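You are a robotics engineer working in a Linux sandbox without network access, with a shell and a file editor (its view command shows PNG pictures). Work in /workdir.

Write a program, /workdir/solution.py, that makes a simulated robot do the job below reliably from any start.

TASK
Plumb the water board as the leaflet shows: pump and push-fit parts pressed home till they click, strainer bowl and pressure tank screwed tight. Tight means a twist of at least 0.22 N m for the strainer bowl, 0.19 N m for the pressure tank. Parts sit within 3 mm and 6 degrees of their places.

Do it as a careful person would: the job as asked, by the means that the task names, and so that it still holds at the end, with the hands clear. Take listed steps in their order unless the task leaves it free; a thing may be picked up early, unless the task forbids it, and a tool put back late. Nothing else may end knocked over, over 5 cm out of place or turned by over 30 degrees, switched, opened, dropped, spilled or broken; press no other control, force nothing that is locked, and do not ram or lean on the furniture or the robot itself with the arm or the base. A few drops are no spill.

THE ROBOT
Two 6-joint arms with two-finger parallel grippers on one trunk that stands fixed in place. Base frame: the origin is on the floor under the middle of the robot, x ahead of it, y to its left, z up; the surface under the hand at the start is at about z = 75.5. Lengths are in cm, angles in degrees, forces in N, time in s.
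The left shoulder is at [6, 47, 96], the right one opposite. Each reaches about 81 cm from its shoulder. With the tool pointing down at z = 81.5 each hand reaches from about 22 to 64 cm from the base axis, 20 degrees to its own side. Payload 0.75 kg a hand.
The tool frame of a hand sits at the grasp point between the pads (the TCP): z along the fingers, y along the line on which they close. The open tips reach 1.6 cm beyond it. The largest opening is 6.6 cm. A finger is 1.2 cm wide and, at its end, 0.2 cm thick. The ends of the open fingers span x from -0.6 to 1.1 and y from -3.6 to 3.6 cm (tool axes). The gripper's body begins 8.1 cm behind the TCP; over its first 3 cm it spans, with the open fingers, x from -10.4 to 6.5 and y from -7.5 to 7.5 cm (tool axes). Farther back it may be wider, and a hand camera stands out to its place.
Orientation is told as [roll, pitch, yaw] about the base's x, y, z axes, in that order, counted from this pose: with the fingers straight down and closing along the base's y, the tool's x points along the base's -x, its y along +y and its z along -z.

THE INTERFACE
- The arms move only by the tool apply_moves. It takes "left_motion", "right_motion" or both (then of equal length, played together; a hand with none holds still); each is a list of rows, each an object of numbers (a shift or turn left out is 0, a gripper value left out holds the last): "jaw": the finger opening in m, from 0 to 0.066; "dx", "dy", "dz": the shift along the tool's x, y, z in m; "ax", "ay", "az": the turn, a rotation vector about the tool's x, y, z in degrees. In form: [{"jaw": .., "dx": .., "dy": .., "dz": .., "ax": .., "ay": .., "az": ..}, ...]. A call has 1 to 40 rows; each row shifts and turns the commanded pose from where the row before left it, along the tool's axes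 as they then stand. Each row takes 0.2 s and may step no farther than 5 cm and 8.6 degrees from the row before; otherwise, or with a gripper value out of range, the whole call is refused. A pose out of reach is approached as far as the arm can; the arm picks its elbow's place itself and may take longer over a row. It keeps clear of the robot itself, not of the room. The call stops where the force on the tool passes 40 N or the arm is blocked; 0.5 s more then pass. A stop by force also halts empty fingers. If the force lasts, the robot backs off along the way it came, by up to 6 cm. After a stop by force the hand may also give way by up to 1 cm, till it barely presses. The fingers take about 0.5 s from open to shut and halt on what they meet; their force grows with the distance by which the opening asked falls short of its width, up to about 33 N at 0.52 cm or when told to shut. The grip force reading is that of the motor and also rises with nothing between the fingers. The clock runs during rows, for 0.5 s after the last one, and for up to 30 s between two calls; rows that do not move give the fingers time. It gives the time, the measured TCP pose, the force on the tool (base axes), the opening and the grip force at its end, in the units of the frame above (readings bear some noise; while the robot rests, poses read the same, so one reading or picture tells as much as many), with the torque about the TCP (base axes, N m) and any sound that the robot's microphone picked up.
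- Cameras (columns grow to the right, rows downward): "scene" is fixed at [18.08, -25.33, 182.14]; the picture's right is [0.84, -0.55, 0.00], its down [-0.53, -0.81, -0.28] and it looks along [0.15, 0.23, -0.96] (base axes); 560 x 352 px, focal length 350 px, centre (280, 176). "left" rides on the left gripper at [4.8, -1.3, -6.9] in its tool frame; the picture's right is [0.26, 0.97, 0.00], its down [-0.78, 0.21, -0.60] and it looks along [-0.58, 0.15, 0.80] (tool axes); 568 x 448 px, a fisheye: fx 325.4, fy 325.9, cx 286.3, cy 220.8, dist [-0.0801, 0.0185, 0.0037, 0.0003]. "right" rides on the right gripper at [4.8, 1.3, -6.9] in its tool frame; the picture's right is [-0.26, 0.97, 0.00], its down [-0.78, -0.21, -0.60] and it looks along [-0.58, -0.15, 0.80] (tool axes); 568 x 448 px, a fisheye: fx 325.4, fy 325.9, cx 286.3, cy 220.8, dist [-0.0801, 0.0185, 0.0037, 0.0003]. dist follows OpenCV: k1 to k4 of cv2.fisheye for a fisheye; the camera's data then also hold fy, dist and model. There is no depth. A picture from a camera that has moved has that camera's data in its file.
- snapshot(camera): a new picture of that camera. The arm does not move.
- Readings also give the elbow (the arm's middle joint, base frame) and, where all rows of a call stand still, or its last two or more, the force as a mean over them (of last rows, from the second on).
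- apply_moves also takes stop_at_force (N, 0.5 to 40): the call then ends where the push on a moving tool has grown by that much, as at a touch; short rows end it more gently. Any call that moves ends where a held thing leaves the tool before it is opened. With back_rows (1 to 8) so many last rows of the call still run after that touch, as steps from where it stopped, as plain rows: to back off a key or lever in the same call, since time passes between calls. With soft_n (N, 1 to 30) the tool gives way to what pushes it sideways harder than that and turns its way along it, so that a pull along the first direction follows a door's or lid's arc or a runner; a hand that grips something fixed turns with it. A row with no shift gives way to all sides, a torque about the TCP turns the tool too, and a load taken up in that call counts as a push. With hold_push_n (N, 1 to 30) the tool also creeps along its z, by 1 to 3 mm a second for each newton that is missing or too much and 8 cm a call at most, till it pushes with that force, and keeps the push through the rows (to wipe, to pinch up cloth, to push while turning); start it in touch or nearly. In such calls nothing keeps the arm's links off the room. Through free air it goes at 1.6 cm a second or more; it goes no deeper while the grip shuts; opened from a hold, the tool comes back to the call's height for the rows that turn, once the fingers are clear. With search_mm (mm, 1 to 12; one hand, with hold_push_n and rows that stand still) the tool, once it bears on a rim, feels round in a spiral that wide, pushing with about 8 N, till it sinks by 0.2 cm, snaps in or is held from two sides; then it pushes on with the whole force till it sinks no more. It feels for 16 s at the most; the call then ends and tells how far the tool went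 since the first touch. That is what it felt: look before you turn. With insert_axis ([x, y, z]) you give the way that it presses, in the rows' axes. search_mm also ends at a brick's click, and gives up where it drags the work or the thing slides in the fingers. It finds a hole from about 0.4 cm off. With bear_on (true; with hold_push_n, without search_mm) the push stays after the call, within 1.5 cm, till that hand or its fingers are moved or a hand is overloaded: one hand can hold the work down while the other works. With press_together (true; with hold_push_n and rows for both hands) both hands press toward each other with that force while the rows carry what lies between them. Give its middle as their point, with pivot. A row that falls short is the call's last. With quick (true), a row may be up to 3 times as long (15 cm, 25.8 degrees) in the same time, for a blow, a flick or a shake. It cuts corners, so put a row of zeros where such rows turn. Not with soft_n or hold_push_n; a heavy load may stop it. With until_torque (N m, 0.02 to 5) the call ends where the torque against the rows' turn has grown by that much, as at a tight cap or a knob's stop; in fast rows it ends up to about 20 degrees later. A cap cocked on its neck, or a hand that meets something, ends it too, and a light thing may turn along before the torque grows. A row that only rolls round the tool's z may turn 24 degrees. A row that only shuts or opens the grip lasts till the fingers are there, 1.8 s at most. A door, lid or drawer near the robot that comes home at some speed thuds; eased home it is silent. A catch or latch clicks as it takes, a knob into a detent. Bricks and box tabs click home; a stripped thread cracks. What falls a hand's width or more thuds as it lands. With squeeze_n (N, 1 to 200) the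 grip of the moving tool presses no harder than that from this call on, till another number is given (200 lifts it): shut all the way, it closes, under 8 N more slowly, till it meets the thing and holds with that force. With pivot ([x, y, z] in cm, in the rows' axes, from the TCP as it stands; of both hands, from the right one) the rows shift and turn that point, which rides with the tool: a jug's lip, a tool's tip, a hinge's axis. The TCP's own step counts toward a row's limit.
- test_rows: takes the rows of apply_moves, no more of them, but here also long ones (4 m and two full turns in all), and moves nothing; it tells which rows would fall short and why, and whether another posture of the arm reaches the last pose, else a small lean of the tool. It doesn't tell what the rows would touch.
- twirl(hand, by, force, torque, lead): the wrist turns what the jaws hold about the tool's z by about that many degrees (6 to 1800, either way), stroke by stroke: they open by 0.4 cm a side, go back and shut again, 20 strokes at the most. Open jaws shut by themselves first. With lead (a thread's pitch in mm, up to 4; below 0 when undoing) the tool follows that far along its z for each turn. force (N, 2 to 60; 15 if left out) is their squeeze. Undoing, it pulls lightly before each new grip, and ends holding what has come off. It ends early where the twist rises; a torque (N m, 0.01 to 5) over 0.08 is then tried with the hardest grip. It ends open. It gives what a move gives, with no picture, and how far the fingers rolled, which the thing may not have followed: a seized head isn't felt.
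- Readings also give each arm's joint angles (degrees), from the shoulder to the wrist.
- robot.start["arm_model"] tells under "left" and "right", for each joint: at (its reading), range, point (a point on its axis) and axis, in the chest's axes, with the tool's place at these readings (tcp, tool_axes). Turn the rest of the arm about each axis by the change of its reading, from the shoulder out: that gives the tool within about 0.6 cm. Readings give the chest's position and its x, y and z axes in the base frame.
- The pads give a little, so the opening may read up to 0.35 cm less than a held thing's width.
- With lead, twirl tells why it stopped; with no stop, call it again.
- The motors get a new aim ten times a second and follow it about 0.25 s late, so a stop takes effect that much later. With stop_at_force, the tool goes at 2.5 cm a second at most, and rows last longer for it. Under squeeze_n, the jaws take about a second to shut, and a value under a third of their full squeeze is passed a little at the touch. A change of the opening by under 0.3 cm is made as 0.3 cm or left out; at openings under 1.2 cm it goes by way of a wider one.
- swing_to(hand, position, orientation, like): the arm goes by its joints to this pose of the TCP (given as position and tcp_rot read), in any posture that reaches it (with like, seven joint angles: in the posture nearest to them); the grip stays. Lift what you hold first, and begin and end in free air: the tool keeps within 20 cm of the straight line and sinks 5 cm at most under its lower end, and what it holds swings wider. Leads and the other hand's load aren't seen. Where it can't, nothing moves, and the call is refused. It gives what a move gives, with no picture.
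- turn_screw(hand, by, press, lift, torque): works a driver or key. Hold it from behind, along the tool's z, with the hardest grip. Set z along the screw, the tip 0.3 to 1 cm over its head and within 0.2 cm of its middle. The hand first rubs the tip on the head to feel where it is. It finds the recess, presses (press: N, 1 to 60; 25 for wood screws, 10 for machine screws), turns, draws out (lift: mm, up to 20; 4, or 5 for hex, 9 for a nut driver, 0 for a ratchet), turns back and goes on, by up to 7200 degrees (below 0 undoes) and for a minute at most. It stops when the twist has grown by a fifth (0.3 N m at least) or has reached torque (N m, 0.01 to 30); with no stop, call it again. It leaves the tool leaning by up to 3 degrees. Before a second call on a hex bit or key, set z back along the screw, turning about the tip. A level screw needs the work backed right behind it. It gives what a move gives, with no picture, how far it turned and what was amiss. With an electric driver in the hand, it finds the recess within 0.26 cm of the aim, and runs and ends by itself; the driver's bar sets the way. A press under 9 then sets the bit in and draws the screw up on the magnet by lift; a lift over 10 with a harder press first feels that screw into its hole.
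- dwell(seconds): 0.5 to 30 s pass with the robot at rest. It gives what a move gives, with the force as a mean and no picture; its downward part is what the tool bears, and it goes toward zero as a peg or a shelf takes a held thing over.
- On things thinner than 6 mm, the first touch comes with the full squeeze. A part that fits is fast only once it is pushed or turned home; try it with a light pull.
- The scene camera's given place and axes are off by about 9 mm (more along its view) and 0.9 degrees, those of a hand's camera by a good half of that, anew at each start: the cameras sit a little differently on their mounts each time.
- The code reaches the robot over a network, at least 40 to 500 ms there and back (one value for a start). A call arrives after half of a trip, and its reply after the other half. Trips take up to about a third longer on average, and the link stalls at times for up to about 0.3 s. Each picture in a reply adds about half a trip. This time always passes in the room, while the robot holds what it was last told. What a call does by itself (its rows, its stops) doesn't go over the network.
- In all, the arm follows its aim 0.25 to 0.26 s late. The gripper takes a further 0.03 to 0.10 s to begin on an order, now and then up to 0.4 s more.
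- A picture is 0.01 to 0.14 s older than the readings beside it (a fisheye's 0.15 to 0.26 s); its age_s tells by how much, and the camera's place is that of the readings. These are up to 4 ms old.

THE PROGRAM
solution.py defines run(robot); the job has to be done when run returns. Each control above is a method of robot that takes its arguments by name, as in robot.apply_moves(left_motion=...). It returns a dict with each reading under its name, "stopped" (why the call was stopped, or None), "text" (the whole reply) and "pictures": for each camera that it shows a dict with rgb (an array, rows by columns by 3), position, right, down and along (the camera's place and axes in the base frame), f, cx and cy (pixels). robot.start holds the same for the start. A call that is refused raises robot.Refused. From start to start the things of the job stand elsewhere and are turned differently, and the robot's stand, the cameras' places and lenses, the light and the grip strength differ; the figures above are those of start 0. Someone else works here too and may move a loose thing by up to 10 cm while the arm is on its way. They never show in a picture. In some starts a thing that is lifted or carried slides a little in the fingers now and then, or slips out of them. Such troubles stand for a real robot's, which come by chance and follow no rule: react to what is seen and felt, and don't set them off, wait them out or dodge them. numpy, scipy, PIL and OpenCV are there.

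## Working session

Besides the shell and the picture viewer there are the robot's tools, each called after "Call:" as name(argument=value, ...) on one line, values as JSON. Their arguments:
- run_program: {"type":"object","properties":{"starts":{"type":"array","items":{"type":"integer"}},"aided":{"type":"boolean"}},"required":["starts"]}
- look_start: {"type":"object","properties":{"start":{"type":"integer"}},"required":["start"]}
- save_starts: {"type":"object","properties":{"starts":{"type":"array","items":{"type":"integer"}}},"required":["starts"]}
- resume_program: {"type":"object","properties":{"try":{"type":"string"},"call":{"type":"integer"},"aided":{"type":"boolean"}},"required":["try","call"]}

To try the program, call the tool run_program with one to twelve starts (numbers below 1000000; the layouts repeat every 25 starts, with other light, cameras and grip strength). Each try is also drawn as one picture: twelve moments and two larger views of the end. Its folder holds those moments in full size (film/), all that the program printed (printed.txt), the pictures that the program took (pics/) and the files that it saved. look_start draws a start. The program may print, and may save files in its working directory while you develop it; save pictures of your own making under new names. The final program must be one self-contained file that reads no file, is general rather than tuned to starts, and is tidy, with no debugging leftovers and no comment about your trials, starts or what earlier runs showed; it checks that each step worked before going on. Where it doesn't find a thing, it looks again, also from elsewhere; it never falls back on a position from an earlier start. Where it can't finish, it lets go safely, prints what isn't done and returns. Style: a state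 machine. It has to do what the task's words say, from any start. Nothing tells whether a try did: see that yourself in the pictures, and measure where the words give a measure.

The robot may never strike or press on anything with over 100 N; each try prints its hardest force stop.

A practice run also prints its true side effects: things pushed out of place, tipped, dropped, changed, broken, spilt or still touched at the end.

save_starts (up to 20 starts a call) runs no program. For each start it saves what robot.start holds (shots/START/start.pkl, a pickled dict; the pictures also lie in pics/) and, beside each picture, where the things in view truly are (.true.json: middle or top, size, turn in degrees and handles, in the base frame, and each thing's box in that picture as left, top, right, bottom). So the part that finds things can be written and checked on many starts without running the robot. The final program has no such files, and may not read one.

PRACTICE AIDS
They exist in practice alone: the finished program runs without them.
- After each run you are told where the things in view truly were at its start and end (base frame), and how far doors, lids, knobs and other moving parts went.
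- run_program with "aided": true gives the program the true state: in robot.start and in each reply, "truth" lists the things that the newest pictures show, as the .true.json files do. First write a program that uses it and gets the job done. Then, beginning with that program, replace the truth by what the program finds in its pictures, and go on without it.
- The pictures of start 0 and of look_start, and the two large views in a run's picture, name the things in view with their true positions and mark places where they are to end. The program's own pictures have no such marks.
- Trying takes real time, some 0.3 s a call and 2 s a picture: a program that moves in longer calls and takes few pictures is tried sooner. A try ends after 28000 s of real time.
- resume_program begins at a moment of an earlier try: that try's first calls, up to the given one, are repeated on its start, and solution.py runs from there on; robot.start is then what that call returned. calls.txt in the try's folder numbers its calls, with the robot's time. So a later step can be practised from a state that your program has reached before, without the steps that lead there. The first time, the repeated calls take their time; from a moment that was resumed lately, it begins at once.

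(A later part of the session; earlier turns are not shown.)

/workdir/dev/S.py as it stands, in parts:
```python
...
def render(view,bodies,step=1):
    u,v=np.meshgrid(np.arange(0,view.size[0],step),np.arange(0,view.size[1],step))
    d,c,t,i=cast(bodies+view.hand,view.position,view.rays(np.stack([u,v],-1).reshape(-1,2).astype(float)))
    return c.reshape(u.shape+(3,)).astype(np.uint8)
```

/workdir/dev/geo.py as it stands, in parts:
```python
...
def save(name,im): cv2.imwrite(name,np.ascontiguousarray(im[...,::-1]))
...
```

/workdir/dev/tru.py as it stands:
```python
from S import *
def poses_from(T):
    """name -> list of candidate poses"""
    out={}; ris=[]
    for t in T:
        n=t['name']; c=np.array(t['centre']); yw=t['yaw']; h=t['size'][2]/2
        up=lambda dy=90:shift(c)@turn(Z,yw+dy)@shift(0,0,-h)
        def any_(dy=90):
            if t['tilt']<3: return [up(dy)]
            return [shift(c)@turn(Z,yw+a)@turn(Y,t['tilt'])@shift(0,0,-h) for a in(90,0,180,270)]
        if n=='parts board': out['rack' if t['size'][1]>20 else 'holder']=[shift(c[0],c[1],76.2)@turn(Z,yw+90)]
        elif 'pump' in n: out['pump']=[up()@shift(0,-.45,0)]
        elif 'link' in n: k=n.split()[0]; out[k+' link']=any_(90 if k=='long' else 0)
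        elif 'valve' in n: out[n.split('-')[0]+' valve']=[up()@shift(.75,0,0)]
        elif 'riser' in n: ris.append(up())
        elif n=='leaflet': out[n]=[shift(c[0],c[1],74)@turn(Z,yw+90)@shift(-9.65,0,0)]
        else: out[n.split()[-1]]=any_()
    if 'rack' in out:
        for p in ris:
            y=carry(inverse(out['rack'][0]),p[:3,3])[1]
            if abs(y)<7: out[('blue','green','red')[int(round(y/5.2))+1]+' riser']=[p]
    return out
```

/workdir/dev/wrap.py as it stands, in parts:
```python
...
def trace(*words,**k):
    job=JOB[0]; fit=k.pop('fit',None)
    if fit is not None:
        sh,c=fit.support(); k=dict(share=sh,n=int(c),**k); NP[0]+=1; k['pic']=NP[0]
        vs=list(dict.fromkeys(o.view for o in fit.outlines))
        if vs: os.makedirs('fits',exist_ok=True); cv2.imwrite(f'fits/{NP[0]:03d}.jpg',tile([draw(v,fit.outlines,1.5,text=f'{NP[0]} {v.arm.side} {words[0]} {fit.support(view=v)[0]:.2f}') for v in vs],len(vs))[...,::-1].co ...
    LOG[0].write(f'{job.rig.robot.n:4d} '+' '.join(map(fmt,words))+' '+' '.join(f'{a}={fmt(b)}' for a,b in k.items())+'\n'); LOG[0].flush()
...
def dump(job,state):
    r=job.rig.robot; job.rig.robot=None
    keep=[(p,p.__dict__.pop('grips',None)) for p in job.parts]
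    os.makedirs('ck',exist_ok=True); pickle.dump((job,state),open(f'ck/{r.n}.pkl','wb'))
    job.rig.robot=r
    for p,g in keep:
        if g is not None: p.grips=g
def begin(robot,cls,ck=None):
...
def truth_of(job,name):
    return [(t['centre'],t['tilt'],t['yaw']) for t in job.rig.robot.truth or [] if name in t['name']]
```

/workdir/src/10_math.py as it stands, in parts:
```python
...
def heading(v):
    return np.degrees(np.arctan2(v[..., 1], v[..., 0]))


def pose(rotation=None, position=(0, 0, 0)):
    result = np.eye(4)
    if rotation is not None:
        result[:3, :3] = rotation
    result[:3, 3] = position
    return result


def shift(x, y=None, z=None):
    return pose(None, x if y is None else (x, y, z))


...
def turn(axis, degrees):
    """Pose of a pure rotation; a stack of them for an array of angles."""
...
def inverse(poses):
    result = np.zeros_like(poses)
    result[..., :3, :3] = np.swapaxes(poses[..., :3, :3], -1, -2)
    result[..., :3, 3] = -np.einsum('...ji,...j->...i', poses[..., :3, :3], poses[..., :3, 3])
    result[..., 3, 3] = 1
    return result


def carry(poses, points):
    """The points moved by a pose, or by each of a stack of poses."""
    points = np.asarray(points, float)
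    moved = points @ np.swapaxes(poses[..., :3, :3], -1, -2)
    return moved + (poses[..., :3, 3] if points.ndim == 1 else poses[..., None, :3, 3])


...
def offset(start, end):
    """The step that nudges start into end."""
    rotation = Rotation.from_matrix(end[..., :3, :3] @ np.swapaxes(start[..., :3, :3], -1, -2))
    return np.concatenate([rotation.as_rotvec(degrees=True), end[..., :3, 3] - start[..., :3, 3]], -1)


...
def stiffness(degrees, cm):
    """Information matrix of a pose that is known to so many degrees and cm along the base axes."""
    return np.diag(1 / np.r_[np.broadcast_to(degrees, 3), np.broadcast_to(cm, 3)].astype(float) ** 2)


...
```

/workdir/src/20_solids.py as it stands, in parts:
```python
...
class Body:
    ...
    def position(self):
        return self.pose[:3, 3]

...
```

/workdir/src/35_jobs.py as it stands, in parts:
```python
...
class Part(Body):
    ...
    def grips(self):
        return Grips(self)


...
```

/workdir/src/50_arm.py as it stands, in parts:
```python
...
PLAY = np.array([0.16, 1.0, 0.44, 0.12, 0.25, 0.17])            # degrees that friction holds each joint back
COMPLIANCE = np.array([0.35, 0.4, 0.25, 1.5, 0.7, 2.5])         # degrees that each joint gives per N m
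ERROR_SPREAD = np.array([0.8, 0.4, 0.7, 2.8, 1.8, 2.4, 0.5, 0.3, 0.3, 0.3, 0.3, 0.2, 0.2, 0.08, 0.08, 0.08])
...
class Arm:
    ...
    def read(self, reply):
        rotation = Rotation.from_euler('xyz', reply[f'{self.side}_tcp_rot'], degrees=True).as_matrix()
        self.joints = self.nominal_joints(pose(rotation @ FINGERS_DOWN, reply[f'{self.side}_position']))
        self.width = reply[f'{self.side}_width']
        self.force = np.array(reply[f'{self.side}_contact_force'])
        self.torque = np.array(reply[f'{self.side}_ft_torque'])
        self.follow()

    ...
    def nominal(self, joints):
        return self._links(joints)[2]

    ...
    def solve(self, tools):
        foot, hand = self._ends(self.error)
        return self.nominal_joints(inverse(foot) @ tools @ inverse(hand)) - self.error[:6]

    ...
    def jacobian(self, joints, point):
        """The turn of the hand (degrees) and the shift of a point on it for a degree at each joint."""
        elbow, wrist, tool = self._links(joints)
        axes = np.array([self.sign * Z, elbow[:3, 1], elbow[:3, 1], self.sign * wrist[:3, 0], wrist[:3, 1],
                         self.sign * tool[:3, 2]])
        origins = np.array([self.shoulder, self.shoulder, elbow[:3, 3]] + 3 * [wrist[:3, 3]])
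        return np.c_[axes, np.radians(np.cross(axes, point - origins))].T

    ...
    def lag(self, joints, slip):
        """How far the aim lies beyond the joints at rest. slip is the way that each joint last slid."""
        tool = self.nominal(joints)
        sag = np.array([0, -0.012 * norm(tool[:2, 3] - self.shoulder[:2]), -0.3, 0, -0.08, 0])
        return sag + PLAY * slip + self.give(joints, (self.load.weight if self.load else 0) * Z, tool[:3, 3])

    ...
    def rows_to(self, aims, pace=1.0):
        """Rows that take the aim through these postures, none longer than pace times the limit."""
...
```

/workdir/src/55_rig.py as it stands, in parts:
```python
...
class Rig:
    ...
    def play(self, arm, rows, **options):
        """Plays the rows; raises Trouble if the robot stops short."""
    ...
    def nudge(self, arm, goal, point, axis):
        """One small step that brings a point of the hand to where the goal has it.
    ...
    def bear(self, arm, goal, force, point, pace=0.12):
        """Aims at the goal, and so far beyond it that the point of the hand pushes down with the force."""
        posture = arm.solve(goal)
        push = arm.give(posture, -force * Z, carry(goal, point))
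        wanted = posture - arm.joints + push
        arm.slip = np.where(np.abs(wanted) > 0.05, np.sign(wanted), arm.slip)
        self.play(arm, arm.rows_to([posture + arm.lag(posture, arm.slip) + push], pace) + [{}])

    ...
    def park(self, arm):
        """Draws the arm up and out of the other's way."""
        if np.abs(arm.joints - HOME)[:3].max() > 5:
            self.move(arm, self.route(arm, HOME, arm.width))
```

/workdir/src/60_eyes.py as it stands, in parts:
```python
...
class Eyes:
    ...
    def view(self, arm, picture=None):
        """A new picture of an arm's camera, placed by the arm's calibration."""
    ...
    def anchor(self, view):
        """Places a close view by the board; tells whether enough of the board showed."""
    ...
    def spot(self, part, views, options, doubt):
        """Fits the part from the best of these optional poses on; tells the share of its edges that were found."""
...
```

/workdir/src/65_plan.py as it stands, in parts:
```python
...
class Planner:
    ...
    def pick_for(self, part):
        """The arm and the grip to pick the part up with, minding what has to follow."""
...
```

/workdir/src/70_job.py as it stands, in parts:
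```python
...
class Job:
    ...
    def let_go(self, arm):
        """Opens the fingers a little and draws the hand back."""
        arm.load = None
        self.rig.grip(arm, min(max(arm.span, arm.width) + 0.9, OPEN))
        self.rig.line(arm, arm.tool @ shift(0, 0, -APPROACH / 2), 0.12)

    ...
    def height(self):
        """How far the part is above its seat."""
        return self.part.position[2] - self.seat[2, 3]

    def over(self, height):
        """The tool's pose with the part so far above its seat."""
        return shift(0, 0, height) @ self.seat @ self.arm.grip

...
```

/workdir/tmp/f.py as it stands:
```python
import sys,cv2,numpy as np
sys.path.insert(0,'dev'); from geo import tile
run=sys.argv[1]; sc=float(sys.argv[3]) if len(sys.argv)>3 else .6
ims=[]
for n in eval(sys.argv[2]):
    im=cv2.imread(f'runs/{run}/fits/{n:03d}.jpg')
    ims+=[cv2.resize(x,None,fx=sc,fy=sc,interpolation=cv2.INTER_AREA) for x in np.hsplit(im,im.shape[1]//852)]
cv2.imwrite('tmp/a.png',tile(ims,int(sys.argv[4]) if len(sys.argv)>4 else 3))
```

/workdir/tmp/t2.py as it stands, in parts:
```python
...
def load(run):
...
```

View /workdir/tmp/a.png

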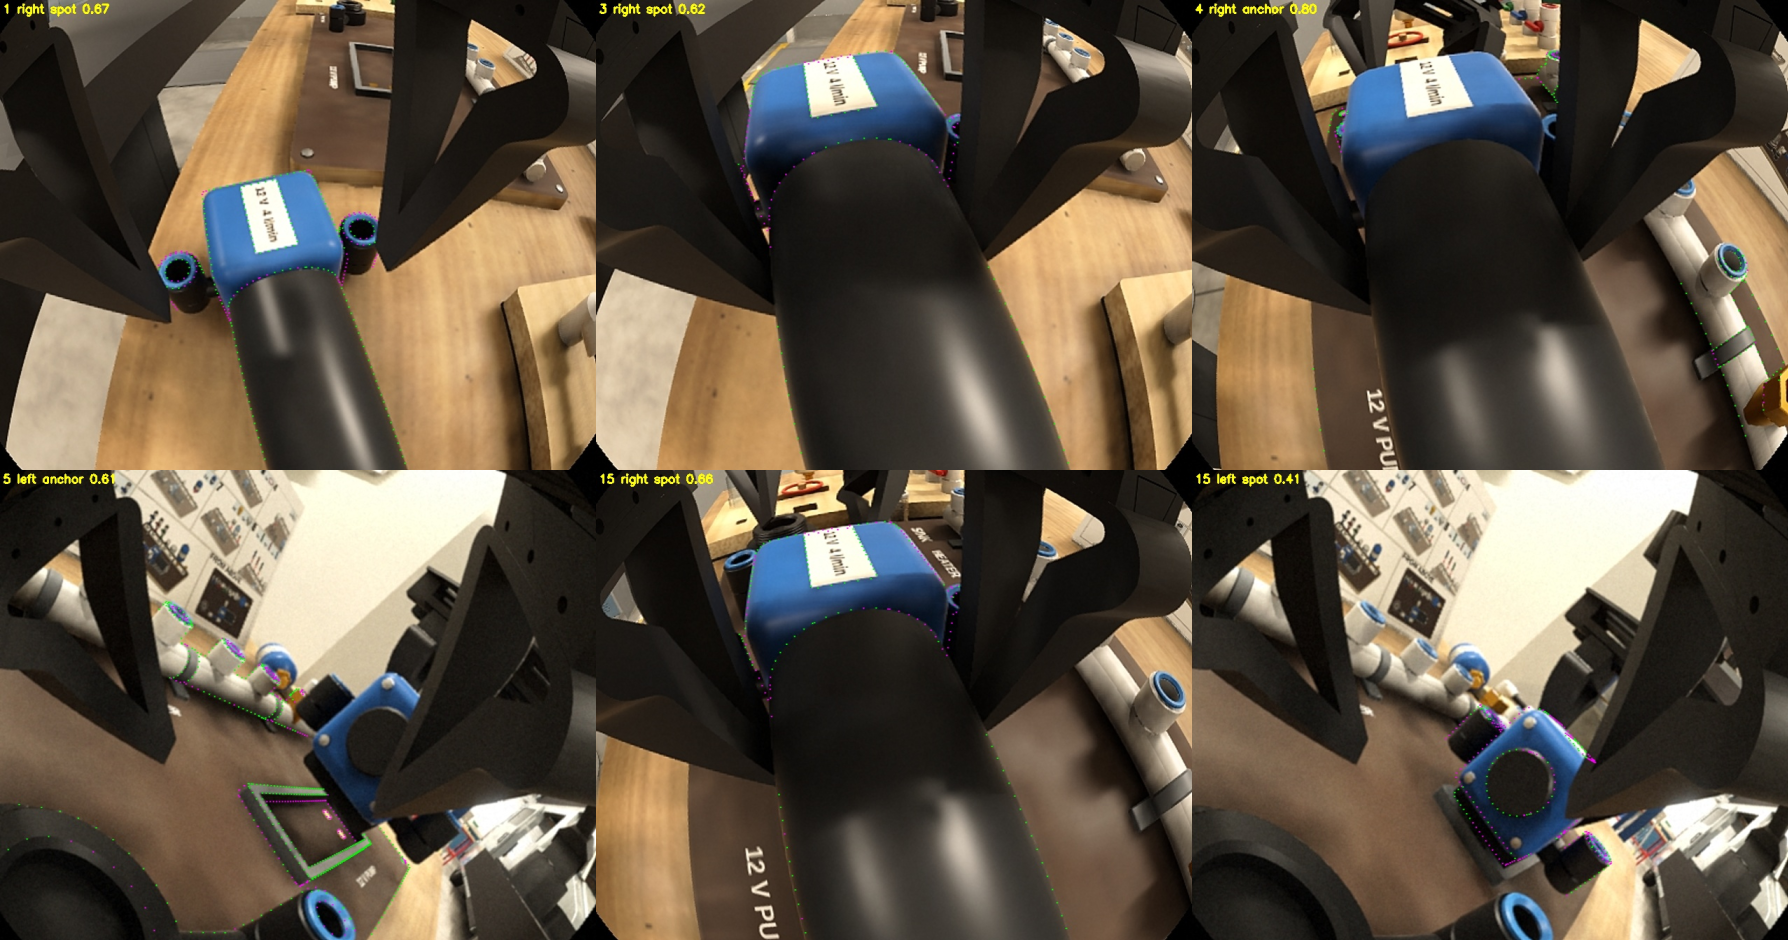

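```bash
cd /workdir; sed -i 's/COMPLIANCE = np.array(\[0.35, 0.4, 0.25, 1.5, 0.7, 2.5\])  /COMPLIANCE = np.array([0.27, 0.3, 0.19, 1.2, 0.6, 2.5]) /' src/50_arm.py
cat > dev/exp.py <<'E'
from wrap import *
import wrap as W
import traceback
class J(Job):
    def enter(self):
        arm,part,rig=self.arm,self.part,self.rig; tip=carry(inverse(arm.grip),(0,0,0))
        def heard(): return [v for k,v in rig.robot.last.items() if 'sound' in k or 'hear' in k or 'micro' in k] or 'click' in rig.robot.last['text']
        def show(tag):
            trace(tag,h=self.height(),xy=part.position[:2]-self.seat[:2,3],tilt=offset(self.seat,part.pose)[:3],F=arm.force,w=arm.width,s=heard())
        show('start')
        h=self.height()
        while h>0:
            h=max(h-.3,0); rig.nudge(arm,self.over(max(h,self.height()-.4)),tip,Z); show('step')
            if self.height()>h+.5: break
        try:
          if part.name=='pump':
            rig.bear(arm,self.over(max(self.height()-.2,0)),6,tip); show('F6')
            for n in (20,30):
                r=rig.robot.apply_moves(right_motion=[{}]*20,hold_push_n=n); arm.read(r); show(f'hold{n}'); print(r['text'])
            arm.aim=arm.joints+arm.lag(arm.joints,0)
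          elif part.joint=='push':
            for F in (4,8,12,16,20,24,28,31,34):
                rig.bear(arm,self.over(max(self.height()-.2,0)),F,tip); show(f'F{F}')
                if heard(): print(rig.robot.last['text']); break
            rig.bear(arm,arm.tool,0,tip); show('relaxed')
        except Trouble as e: trace(str(e)[:80])
        self.let_go(arm)
        v=self.eyes.view(arm); self.eyes.anchor(v); self.eyes.spot(part,[v],part.pose[None],stiffness(3,.3)); show('final'); trace(truth_of(self,part.name.split()[0]))
        part.fitted=True
        return self.choose
def run(robot):
    job,state=begin(robot,J,('013_start0',68)); state=getattr(job,state)
    for p in job.parts: p.fitted=p.name in('bowl','tank','stop','short link','long link','blue riser','blue valve','red riser','red valve')
    while state:
        W.enter(job,state); state=state()
E
grep -n "" runs/013_start0/calls.txt | sed -n 66,70p | cut -c1-150
```

```text
66:66 110.1 s apply_moves
67:67 111.2 s apply_moves
68:68 112.4 s apply_moves
69:69 112.5 s snapshot
70:70 112.6 s snapshot
```

Call:
resume_program(try="013_start0", call=68, aided=true)

```text
start 0: the program crashed; ended at 146 s after 17 calls; force stops 1, the hardest at 42 N; side effects: none; picture: runs/014_start0/film.png
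truly, at the start (base frame, cm): sealing ring middle [38.0, 33.0, 77.2], turned -90.0 degrees; strainer screen middle [46.2, 22.2, 76.0], turned -139.0 degrees; water pump middle [32.1, -33.2, 77.2], turned -70.0 degrees; strainer bowl middle [31.0, 36.5, 78.6], turned -90.0 degrees; long link pipe middle [49.1, -37.1, 77.0], turned -83.0 degrees; short link pipe middle [57.7, -31.5, 77.0], turned -83.0 degrees; pressure tank middle [64.8, -24.3, 76.8], turned -35.0 degrees; pressure gauge middle [39.3, 47.3, 76.4], turned -74.0 degrees; blanking stop middle [53.1, 48.1, 74.9], turned 56.0 degrees; riser pipe middle [46.0, 27.3, 77.5], turned -90.0 degrees; riser pipe middle [46.0, 37.7, 77.5], turned -90.0 degrees; riser pipe middle [46.0, 32.5, 77.5], turned -90.0 degrees; blue-handled stop valve middle [53.3, 32.5, 79.0], turned -90.0 degrees; red-handled stop valve middle [53.3, 27.3, 79.0], turned -90.0 degrees; green-handled stop valve middle [53.3, 37.7, 79.0], turned -90.0 degrees; parts board middle [42.5, 32.5, 75.9], turned -90.0 degrees
truly, at the end (base frame, cm): sealing ring middle [38.0, 33.0, 77.2], turned -90.0 degrees; strainer screen middle [45.9, 21.7, 76.2], turned -125.0 degrees; water pump middle [38.5, -3.3, 78.8], turned -90.0 degrees; strainer bowl middle [31.0, 36.5, 78.6], turned -90.0 degrees; long link pipe middle [49.1, -37.1, 77.0], turned -83.0 degrees; short link pipe middle [57.7, -31.5, 77.0], turned -83.0 degrees; pressure tank middle [64.8, -24.3, 76.8], turned -35.0 degrees; pressure gauge middle [39.3, 47.3, 76.4], turned -74.0 degrees; blanking stop middle [53.1, 48.1, 74.9], turned 56.0 degrees; riser pipe middle [46.0, 27.3, 77.5], turned -90.0 degrees; riser pipe middle [46.0, 32.5, 77.5], turned -90.0 degrees; blue-handled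 stop valve middle [53.3, 32.5, 79.0], turned -90.0 degrees; red-handled stop valve middle [53.3, 27.3, 79.0], turned -90.0 degrees; green-handled stop valve middle [53.3, 37.7, 79.0], turned -90.0 degrees; parts board middle [42.5, 32.5, 75.9], turned -90.0 degrees; parts board middle [55.0, -36.4, 75.1], turned -83.0 degrees
mean force: [3.67, 1.7, 17.04]
right_ft_torque: [-0.22, 0.63, 0.17]
right_width: 4.68
right_gripper_force: 28.8
right_joint angles: [53.9, 50.2, 0.0, 62.3, 0.6, 66.0, -33.9]
right_elbow: [21.8, -25.31, 110.6]
right joints allow a turn about the tool's z of: [200.0, -140.0]
chest position: [-0.02, -0.02, 95.99]
chest axes: [[1.0, 0.0, 0.0003], [0.0, 1.0, 0.0002], [-0.0003, -0.0002, 1.0]]
time: 127.8
left_position: [38.3, 10.55, 80.19]
left_tcp_rot: [-45.3, -35.3, -34.1]
left_contact_force: [-1.5, 1.4, 1.9]
left_mean force: [-1.0, 0.96, 2.18]
left_ft_torque: [0.03, 0.05, -0.03]
left_width: 6.6
left_gripper_force: 0.1
left_joint angles: [31.0, 36.2, 0.0, 110.3, 89.2, 47.0, -92.5]
left_elbow: [25.3, 35.41, 116.69]
right_position: [38.39, -2.34, 79.19]
right_tcp_rot: [-0.6, -1.8, 87.5]
right_contact_force: [-6.3, -13.0, 27.1]
right_mean force: [-5.82, -12.11, 26.42]
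right_ft_torque: [0.07, 0.55, 0.17]
right_width: 4.68
right_gripper_force: 28.6
right_joint angles: [53.9, 50.2, 0.0, 62.3, 0.5, 65.7, -33.9]
right_elbow: [21.8, -25.31, 110.6]
right joints allow a turn about the tool's z of: [200.0, -140.0]
chest position: [-0.04, -0.04, 95.99]
chest axes: [[1.0, 0.0, 0.0006], [0.0, 1.0, 0.0004], [-0.0006, -0.0004, 1.0]]
Traceback (most recent call last):
  File "/workdir/dev/exp.py", line 35, in run
    W.enter(job,state); state=state()
                              ~~~~~^^
  File "/workdir/src/70_job.py", line 105, in pick
    self.take(arm, index)
    ~~~~~~~~~^^^^^^^^^^^^
  File "/workdir/src/70_job.py", line 86, in take
    rig.settle(arm, part.pose @ grip, axis=arm.tool[:3, 2], within=0.08)
    ~~~~~~~~~~^^^^^^^^^^^^^^^^^^^^^^^^^^^^^^^^^^^^^^^^^^^^^^^^^^^^^^^^^^
  File "/workdir/src/55_rig.py", line 117, in settle
    self.nudge(arm, goal, point, axis)
    ~~~~~~~~~~^^^^^^^^^^^^^^^^^^^^^^^^
  File "/workdir/src/55_rig.py", line 107, in nudge
    self.play(arm, arm.rows_to([lead, lead + step], 0.06))
    ~~~~~~~~~^^^^^^^^^^^^^^^^^^^^^^^^^^^^^^^^^^^^^^^^^^^^^
  File "/workdir/src/55_rig.py", line 61, in play
    raise Trouble(f"the {arm.side} arm {reply['stopped']}")
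S.Trouble: the left arm stopped in row 3 (left hand): the force on the tool passed its limit at 42 N (the readings are from after the stop); the commanded pose is now the measured one
```

```bash
cd /workdir; cat runs/014_start0/log.txt | grep -v anchor | cut -c1-170
```

```text
  68 == enter pump t=112.40 cpu=0.40
  68 start h=1.24 xy=[-0.12 -0.13] tilt=[-0.71 0.54 -0.25] F=[-11.50 -16.20 -4.70] w=4.83 s=False
  69 step h=1.38 xy=[0.21 0.27] tilt=[0.06 -0.08 0.13] F=[-1.70 -2.20 -1.50] w=4.83 s=False
  70 step h=0.84 xy=[-0.10 -0.09] tilt=[-1.00 0.76 -0.15] F=[-13.30 -18.00 -4.40] w=4.83 s=False
  71 step h=0.74 xy=[0.09 0.08] tilt=[-0.51 0.45 0.15] F=[-3.40 -5.20 1.50] w=4.83 s=False
  72 step h=0.66 xy=[0.24 0.02] tilt=[-0.64 0.03 -0.46] F=[-5.80 -9.50 3.70] w=4.83 s=False
  73 F6 h=-0.26 xy=[-0.09 -0.19] tilt=[-0.53 -0.05 0.25] F=[11.20 12.50 6.70] w=4.71 s=False
  74 hold20 h=-0.33 xy=[-0.03 -0.18] tilt=[-0.24 -0.26 0.25] F=[1.20 -0.60 19.00] w=4.68 s=False
  75 hold30 h=-0.35 xy=[0.05 -0.13] tilt=[-0.05 -0.47 0.25] F=[-6.30 -13.00 27.10] w=4.68 s=False
  78 spot share=0.61 n=86 step=[-0.10 1.34 -0.29 -0.19 0.20 0.36] pic=2
  78 final h=0.01 xy=[-0.14 0.08] tilt=[-0.15 0.87 -0.04] F=[-2.50 -5.70 -3.30] w=5.82 s=False
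  78 [([38.5, -3.3, 78.8], 0, -90.0)] 
  78 == choose pump t=131.60 cpu=0.74
  78 == pick screen t=131.60 cpu=0.74
  80 spot share=0.96 n=74 step=[0.12 -0.10 -0.05 0.17 -0.19 -0.01] pic=3
  82 spot share=0.87 n=69 step=[-0.58 -0.31 -0.12 -0.06 0.03 0.09] pic=4
```

```bash
cd /workdir; cat runs/014_start0/moves.txt | cut -c1-210; ls runs/014_start0 runs/014_start0/film; grep -n -i -E "click|sound|hear" -r runs/014_start0/*.txt | head; python3 tmp/f.py 014_start0 '[2,3,4]' .7
```

```text
69 right 3 t113.6 [38.57, -1.95, 80.92] F[-1.7, -2.2, -1.5] T[-0.29, 0.14, 0.03] w4.83 g33.2 None {"right joints allow a turn about the tool's z of": [210.0, -140.0]}
70 right 4 t115.0 [38.33, -2.23, 80.35] F[-13.3, -18.0, -4.4] T[0.3, -0.21, 0.01] w4.83 g32.9 None {"right joints allow a turn about the tool's z of": [200.0, -140.0]}
71 right 4 t116.3 [38.49, -2.1, 80.26] F[-3.4, -5.2, 1.5] T[-0.15, 0.16, -0.04] w4.83 g32.5 None {"right joints allow a turn about the tool's z of": [210.0, -140.0]}
72 right 3 t117.5 [38.62, -2.15, 80.18] F[-5.8, -9.5, 3.7] T[-0.03, 0.05, 0.0] w4.83 g32.6 None {"right joints allow a turn about the tool's z of": [200.0, -140.0]}
73 right 3 t118.7 [38.28, -2.37, 79.27] F[11.2, 12.5, 6.7] T[0.08, 0.54, 0.18] w4.71 g28.9 None {"right joints allow a turn about the tool's z of": [200.0, -140.0]}
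74 right 20 t123.2 [38.32, -2.38, 79.21] F[1.2, -0.6, 19.0] T[-0.22, 0.63, 0.17] w4.68 g28.8 None {"right joints allow a turn about the tool's z of": [200.0, -140.0]}
75 right 20 t127.8 [38.39, -2.34, 79.19] F[-6.3, -13.0, 27.1] T[0.07, 0.55, 0.17] w4.68 g28.6 None {"right joints allow a turn about the tool's z of": [200.0, -140.0]}
76 right 2 t129.0 [38.34, -2.22, 77.86] F[1.6, 2.2, 13.4] T[-0.55, -0.15, -0.06] w5.73 g0.1 None {"right joints allow a turn about the tool's z of": [200.0, -140.0]}
77 right 10 t131.6 [37.83, -2.39, 78.15] F[-2.5, -5.7, -3.3] T[0.34, -0.17, -0.04] w5.82 g0.9 None {"right joints allow a turn about the tool's z of": [200.0, -140.0]}
79 left 13 t135.6 [46.39, 21.55, 83.79] F[-11.1, 7.6, 1.3] T[-0.1, -0.15, 0.0] w3.69 g0.0 None {"left joints allow a turn about the tool's z of": [110.0, -230.0]}
81 left 13 t138.9 [46.01, 21.71, 80.08] F[-10.1, 6.6, 3.6] T[0.14, 0.34, 0.03] w3.69 g0.0 None {"left joints allow a turn about the tool's z of": [120.0, -230.0]}
83 left 13 t142.2 [47.21, 21.82, 78.96] F[2.1, 3.7, 18.9] T[0.09, -0.09, 0.1] w3.84 g4.1 None {"left joints allow a turn about the tool's z of": [110.0, -230.0]}
84 left 7 t144.2 [46.31, 21.55, 77.84] F[4.1, 3.4, 33.2] T[0.47, 0.93, 0.01] w3.66 g31.0 None {"left joints allow a turn about the tool's z of": [120.0, -230.0]}
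85 left 3 t145.7 [46.31, 21.43, 77.98] F[3.6, -2.9, 6.2] T[0.02, 0.07, -0.06] w3.6 g28.6 stopped in row 3 (left hand): the force on the tool passed its limit at 42 N (the readings are from after the stop); the 
runs/014_start0:
calls.txt
ck
film
film.png
fits
log.txt
moves.txt
pics
printed.txt
solution.py

runs/014_start0/film:
00_0s.png
01_14s.png
02_19s.png
03_30s.png
04_42s.png
05_78s.png
06_86s.png
07_97s.png
08_108s.png
09_123s.png
10_132s.png
11_146s.png
```

View /workdir/tmp/a.png

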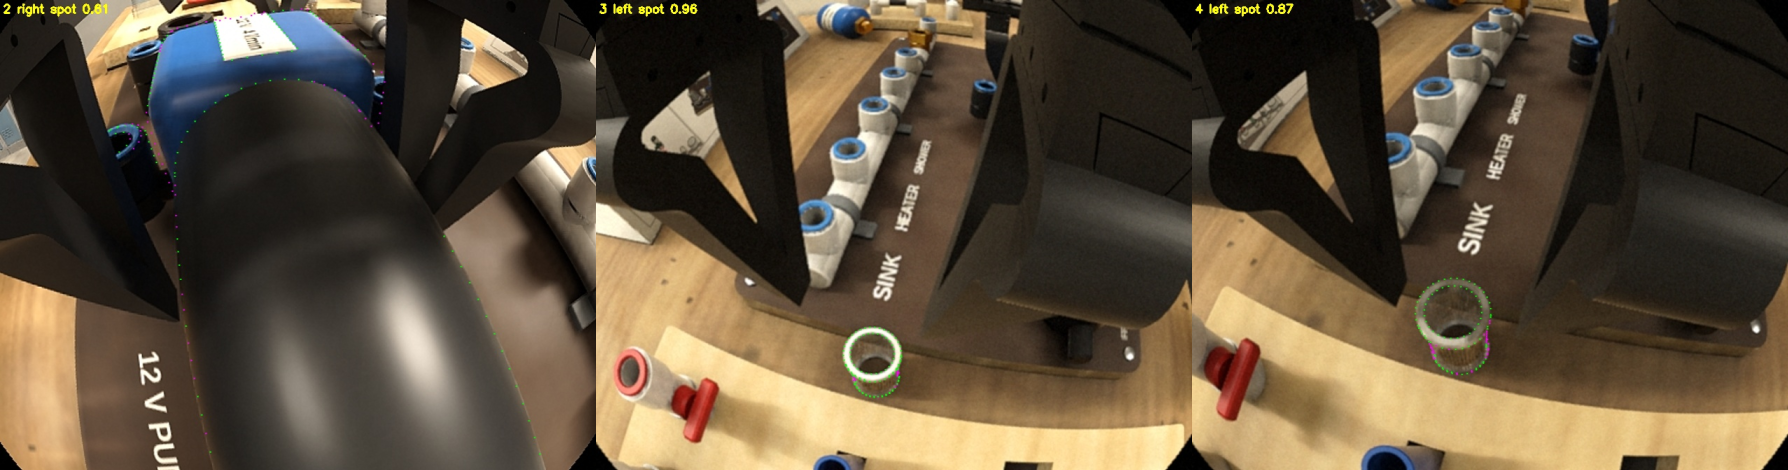

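View /workdir/runs/014_start0/film.png

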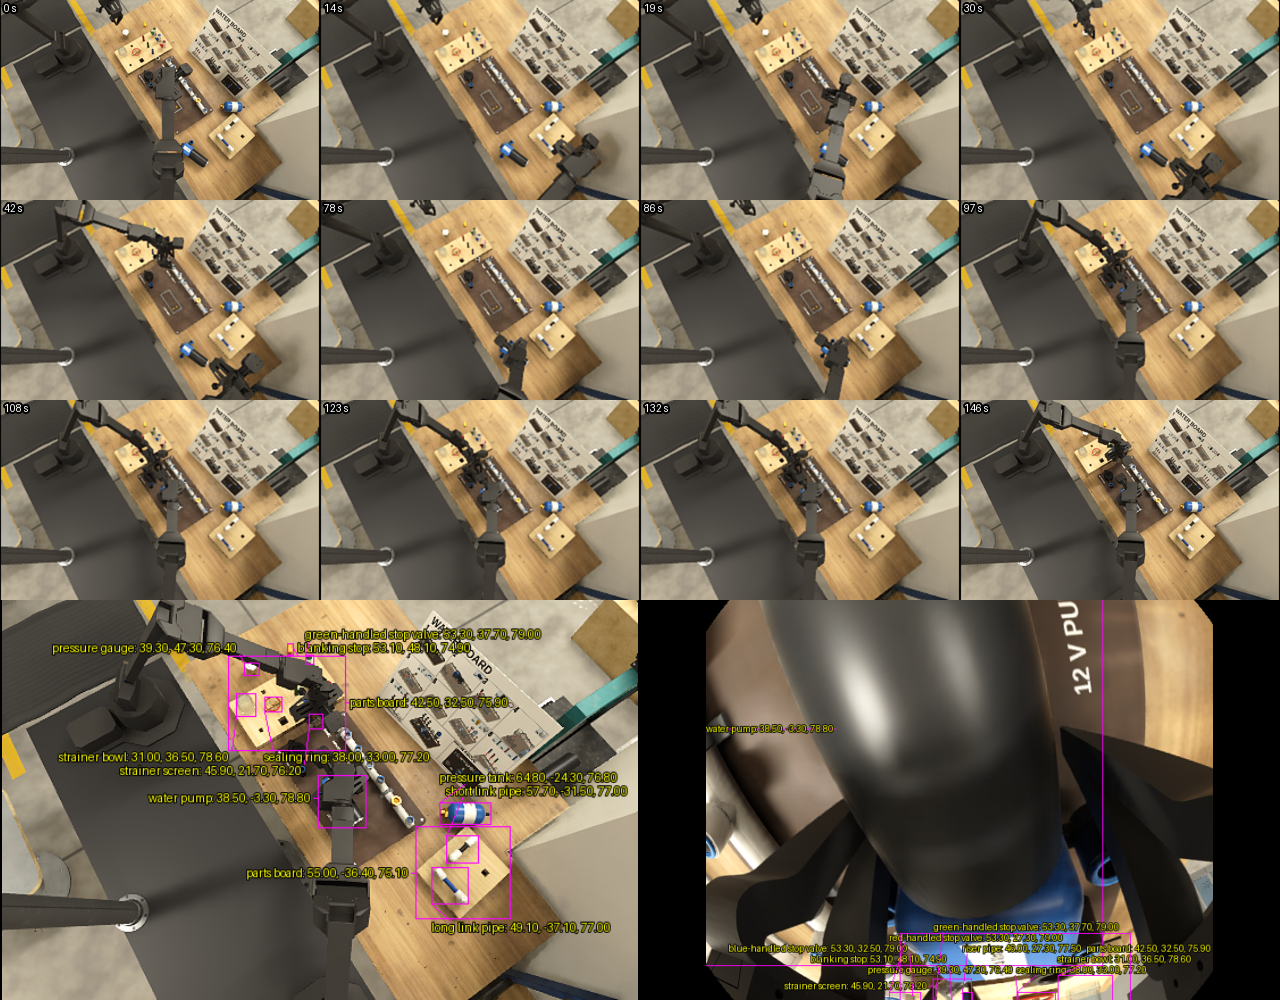

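```bash
cd /workdir; ls runs/014_start0/pics | tail -8; cat > tmp/d1.py <<'E'
import sys; sys.path.insert(0,'dev')
from exp import *
job,st=pickle.load(open('runs/014_start0/ck/78.pkl','rb'))
a=job.rig.left; print(offset(a.stated_mount,a.mount),a.error)
import glob
f=sorted(glob.glob('runs/014_start0/pics/*left.png'))[-1]; c=json.load(open(f[:-3]+'json')); c['rgb']=cv2.imread(f)[...,::-1]
a.width=3.69; v=job.eyes.view(a,c)
im=render(v,job.rig.bodies)
save('tmp/a.png',np.hstack([v.rgb,im,(v.rgb//2+im//2)])[::-1,::-1])
p=job.part if job.part.name=='screen' else job.parts[1]
print(a.tool,carry(inverse(a.tool),p.position))
i=job.planner.pick_for(p)[1]; print(p.pose@p.grips.poses[i]); print(a.solve(p.pose@p.grips.poses[i]),a.joints)
E
python3 tmp/d1.py
```

```text
096_right.json
096_right.png
098_left.json
098_left.png
101_left.json
101_left.png
[ 0.06 -0.01  0.88 -0.6  -0.25 -0.07] [ 0.05 -0.1  -0.43  1.64  1.42 -0.43 -0.03  0.2   0.48 -0.09  0.28 -0.04 -0.17  0.03  0.02 -0.07]
[[-0.    1.   -0.02 45.5 ]
 [ 1.    0.    0.01 21.55]
 [ 0.01 -0.02 -1.   80.79]
 [ 0.    0.    0.    1.  ]] [0.23 0.54 6.88]
[[ 0.    1.   -0.   45.94]
 [ 1.   -0.    0.   21.47]
 [ 0.   -0.   -1.   78.  ]
 [ 0.    0.    0.    1.  ]]
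[ 32.83  39.27  87.87  -2.1   52.28 -56.5 ] [ 33.1   36.09  87.55  -2.2   56.78 -56.08]
```

View /workdir/tmp/a.png

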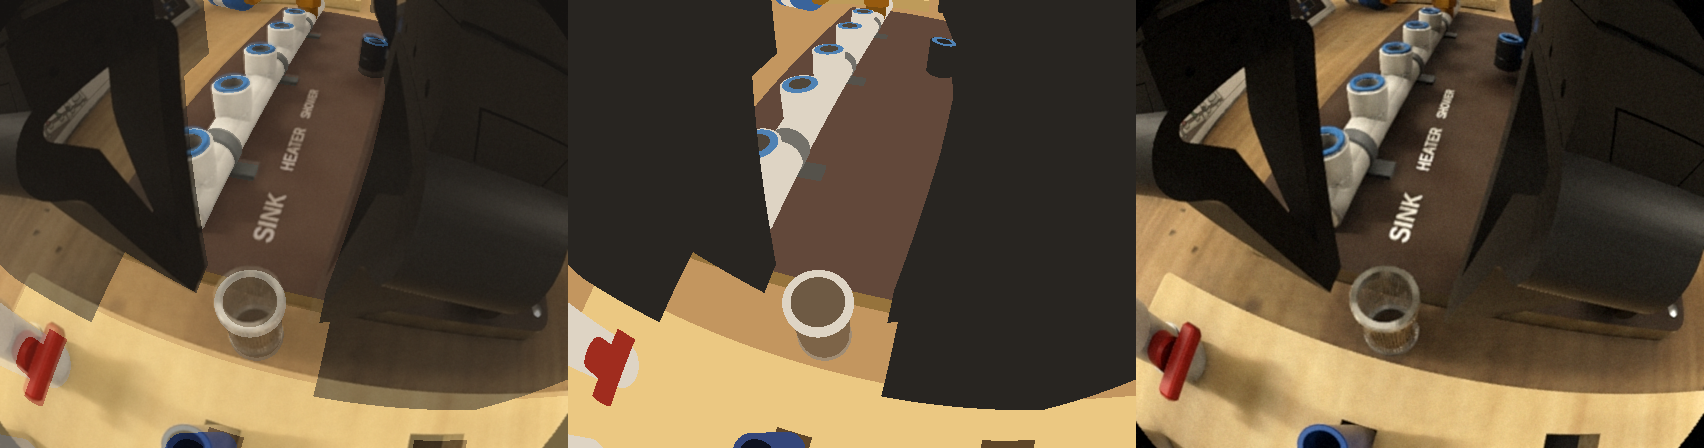

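```bash
cd /workdir; cp dev/exp.py dev/exp1.py; cat > dev/exp.py <<'E'
from wrap import *
def run(robot):
    rig=Rig(robot); D=[]
    def go(a,aims,pace,tag):
        rig.play(a,a.rows_to(aims,pace)); D.append((a.side,tag,a.aim.copy(),a.joints.copy(),np.r_[a.torque,np.degrees(a.force)/100]@a.jacobian(a.joints,a.nominal(a.joints)[:3,3])))
    rig.park(rig.right)
    for a in rig.arms:
        for k,(x,y,tilt) in enumerate(((46,22,0),(56,-2,35))):
            t=np.array([x,-a.sign*y,92.]); q=a.solve(shift(t)@turn(Z,heading(t-a.shoulder))@turn(Y,-tilt)@pose(FINGERS_DOWN))
            go(a,[q+(0,-6,0,0,0,0),q],1,'go')
            step=np.array([.05,.25,.12,.05,.08,.05])
            for n,sg in ((8,1),(12,-1),(12,1)):
                for i in range(n): go(a,[a.aim+sg*step],1,f'loop{k}')
            for sg in (-1,1,-1,1):
                go(a,[a.aim+sg*step*10],.06,f'jump{k}'); go(a,[a.aim+sg*step],.06,f'after{k}')
        rig.park(a)
    pickle.dump(D,open('D.pkl','wb'))
E
```

```text
(no output)
```

Call:
run_program(starts=[0,3], aided=true)

```text
start 0: the program ran to its end; ended at 183 s after 167 calls; force stops 0; side effects: none; picture: runs/015_start0/film.png
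truly, at the start (base frame, cm): sealing ring middle [38.0, 33.0, 77.2], turned -90.0 degrees; strainer screen middle [46.2, 22.2, 76.0], turned -139.0 degrees; water pump middle [32.1, -33.2, 77.2], turned -70.0 degrees; strainer bowl middle [31.0, 36.5, 78.6], turned -90.0 degrees; long link pipe middle [49.1, -37.1, 77.0], turned -83.0 degrees; short link pipe middle [57.7, -31.5, 77.0], turned -83.0 degrees; pressure tank middle [64.8, -24.3, 76.8], turned -35.0 degrees; pressure gauge middle [39.3, 47.3, 76.4], turned -74.0 degrees; blanking stop middle [53.1, 48.1, 74.9], turned 56.0 degrees; riser pipe middle [46.0, 27.3, 77.5], turned -90.0 degrees; riser pipe middle [46.0, 37.7, 77.5], turned -90.0 degrees; riser pipe middle [46.0, 32.5, 77.5], turned -90.0 degrees; blue-handled stop valve middle [53.3, 32.5, 79.0], turned -90.0 degrees; red-handled stop valve middle [53.3, 27.3, 79.0], turned -90.0 degrees; green-handled stop valve middle [53.3, 37.7, 79.0], turned -90.0 degrees; parts board middle [42.5, 32.5, 75.9], turned -90.0 degrees
truly, at the end (base frame, cm): sealing ring middle [38.0, 33.0, 77.2], turned -90.0 degrees; strainer screen middle [46.2, 22.2, 76.0], turned -139.0 degrees; water pump middle [32.1, -33.2, 77.2], turned -70.0 degrees; strainer bowl middle [31.0, 36.5, 78.6], turned -90.0 degrees; long link pipe middle [49.1, -37.1, 77.0], turned -83.0 degrees; short link pipe middle [57.7, -31.5, 77.0], turned -83.0 degrees; pressure tank middle [64.8, -24.3, 76.8], turned -35.0 degrees; pressure gauge middle [39.3, 47.3, 76.4], turned -74.0 degrees; blanking stop middle [53.1, 48.1, 74.9], turned 56.0 degrees; riser pipe middle [46.0, 27.3, 77.5], turned -90.0 degrees; riser pipe middle [46.0, 37.7, 77.5], turned -90.0 degrees; riser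 pipe middle [46.0, 32.5, 77.5], turned -90.0 degrees; blue-handled stop valve middle [53.3, 32.5, 79.0], turned -90.0 degrees; red-handled stop valve middle [53.3, 27.3, 79.0], turned -90.0 degrees; green-handled stop valve middle [53.3, 37.7, 79.0], turned -90.0 degrees; parts board middle [42.5, 32.5, 75.9], turned -90.0 degrees

start 3: the program ran to its end; ended at 190 s after 167 calls; force stops 0; side effects: none; picture: runs/015_start3/film.png
truly, at the start (base frame, cm): sealing ring middle [43.0, 18.0, 77.2], turned -90.0 degrees; strainer screen middle [66.3, 6.9, 76.0], turned 105.0 degrees; water pump middle [35.4, -49.7, 77.2], turned -98.0 degrees; strainer bowl middle [36.0, 21.5, 78.6], turned -90.0 degrees; long link pipe middle [32.2, -33.4, 75.0], turned -97.0 degrees; short link pipe middle [57.7, -43.0, 77.0], turned -90.0 degrees; pressure tank middle [62.5, -36.8, 77.3], turned -49.0 degrees; pressure gauge middle [31.1, -4.1, 76.4], turned -75.0 degrees; blanking stop middle [50.0, 28.6, 74.9], turned 7.0 degrees; riser pipe middle [51.0, 12.3, 77.5], turned -90.0 degrees; riser pipe middle [51.0, 22.7, 77.5], turned -90.0 degrees; riser pipe middle [51.0, 17.5, 77.5], turned -90.0 degrees; blue-handled stop valve middle [58.3, 17.5, 79.0], turned -90.0 degrees; red-handled stop valve middle [58.3, 12.3, 79.0], turned -90.0 degrees; green-handled stop valve middle [58.3, 22.7, 79.0], turned -90.0 degrees; parts board middle [47.5, 17.5, 75.9], turned -90.0 degrees
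truly, at the end (base frame, cm): sealing ring middle [43.0, 18.0, 77.2], turned -90.0 degrees; strainer screen middle [66.3, 6.9, 76.0], turned 105.0 degrees; water pump middle [35.4, -49.7, 77.2], turned -98.0 degrees; strainer bowl middle [36.0, 21.5, 78.6], turned -90.0 degrees; long link pipe middle [32.2, -33.4, 75.0], turned -97.0 degrees; short link pipe middle [57.7, -43.0, 77.0], turned -90.0 degrees; pressure tank middle [62.5, -36.8, 77.3], turned -49.0 degrees; pressure gauge middle [31.1, -4.1, 76.4], turned -75.0 degrees; blanking stop middle [50.0, 28.6, 74.9], turned 7.0 degrees; riser pipe middle [51.0, 12.3, 77.5], turned -90.0 degrees; riser pipe middle [51.0, 22.7, 77.5], turned -90.0 degrees; riser pipe middle [51.0, 17.5, 77.5], turned -90.0 degrees; blue-handled stop valve middle [58.3, 17.5, 79.0], turned -90.0 degrees; red-handled stop valve middle [58.3, 12.3, 79.0], turned -90.0 degrees; green-handled stop valve middle [58.3, 22.7, 79.0], turned -90.0 degrees; parts board middle [54.5, -47.5, 75.1], turned -90.0 degrees
```

```bash
cd /workdir; cat > tmp/h1.py <<'E'
import sys; sys.path.insert(0,'dev')
from S import *
W,H=330,230; im=np.full((H*8,W*6,3),255,np.uint8); r=0
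for s in (0,3):
    D=pickle.load(open(f'runs/015_start{s}/D.pkl','rb'))
    for side in('left','right'):
        for k in '01':
            d=[x for x in D if x[0]==side and x[1][-1]==k]; A,Q,T=(np.array([x[i] for x in d]) for i in(2,3,4))
            for j in range(6):
                sc=(260,55,110,260,170,260)[j]*.9; p=np.c_[(A[:,j]-A[:,j].mean())*sc+W*(j+.5),-(Q[:,j]-Q[:,j].mean())*sc+H*(r+.5)].astype(int)
                cv2.polylines(im,[p[:32]],False,(0,0,0)); 
                for i,x in enumerate(p): cv2.circle(im,tuple(map(int,x)),2,(0,0,255) if i<32 else (255,0,0),-1)
            e=A-Q; C=[np.polyfit(T[:,j],e[:,j],1)[0] for j in range(6)]
            print(s,side,k,'half band',(e[28:32].mean(0)-e[17:20].mean(0))/2,'jump',(e[[34,38]].mean(0)-e[[32,36]].mean(0))/2,'mid',(e[28:32].mean(0)+e[17:20].mean(0))/2,'C',np.array(C))
            r+=1
save('tmp/a.png',im[:H*4])
E
python3 tmp/h1.py
```

```text
0 left 0 half band [0.13 1.25 0.07 0.08 0.2  0.18] jump [0.08 1.17 0.2  0.03 0.13 0.08] mid [-0.1  -1.24 -0.36  0.03 -0.1   0.01] C [-0.19 -0.51 -0.04 -0.41 -0.04 -2.32]
0 left 1 half band [ 0.12  1.35 -0.76  0.02  0.42  0.11] jump [ 0.07  1.25 -0.24  0.09  0.16  0.04] mid [-0.14 -1.36 -0.7   0.02 -0.15 -0.06] C [-0.13  0.05 -0.05 -0.36  0.03 -1.67]
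0 right 0 half band [ 0.1   1.23 -0.02  0.05  0.32  0.19] jump [0.05 1.17 0.18 0.03 0.27 0.1 ] mid [-0.27 -1.56  0.65 -0.66 -0.57 -0.07] C [-0.23 -0.5  -0.03 -0.28  0.04 -3.8 ]
0 right 1 half band [ 0.1   1.3  -0.34  0.07  0.2   0.13] jump [ 0.07  1.2  -0.22  0.17  0.24  0.07] mid [-0.21 -3.28  3.17 -0.41 -2.18 -0.18] C [-0.08 -0.06 -0.05 -0.18  0.01 -1.43]
3 left 0 half band [ 0.08  1.18  0.1   0.09  0.32 -0.02] jump [0.11 1.11 0.26 0.01 0.18 0.12] mid [ 0.05 -0.95 -0.37 -0.01 -0.22  0.17] C [-0.12 -0.46 -0.05 -0.23 -0.07 -2.29]
3 left 1 half band [ 0.1   1.25 -0.49  0.1   0.38  0.13] jump [ 0.07  1.36 -0.49  0.1   0.41  0.09] mid [-0.01 -1.12 -0.95 -0.19 -0.12  0.17] C [-0.13 -0.05  0.   -0.51 -0.01 -2.54]
3 right 0 half band [0.19 1.18 0.12 0.05 0.36 0.19] jump [0.11 1.19 0.26 0.03 0.23 0.09] mid [-0.37 -1.05 -0.41 -0.42 -0.42 -0.08] C [-0.1  -0.46 -0.07 -0.1   0.03 -1.07]
3 right 1 half band [ 0.12  1.3  -0.14  0.    0.19  0.19] jump [ 0.14  0.99  0.33 -0.02 -0.15  0.19] mid [-0.34 -1.35 -0.27 -0.25 -0.51 -0.25] C [-0.11 -0.18  0.03 -0.01 -0.06 -1.61]
```

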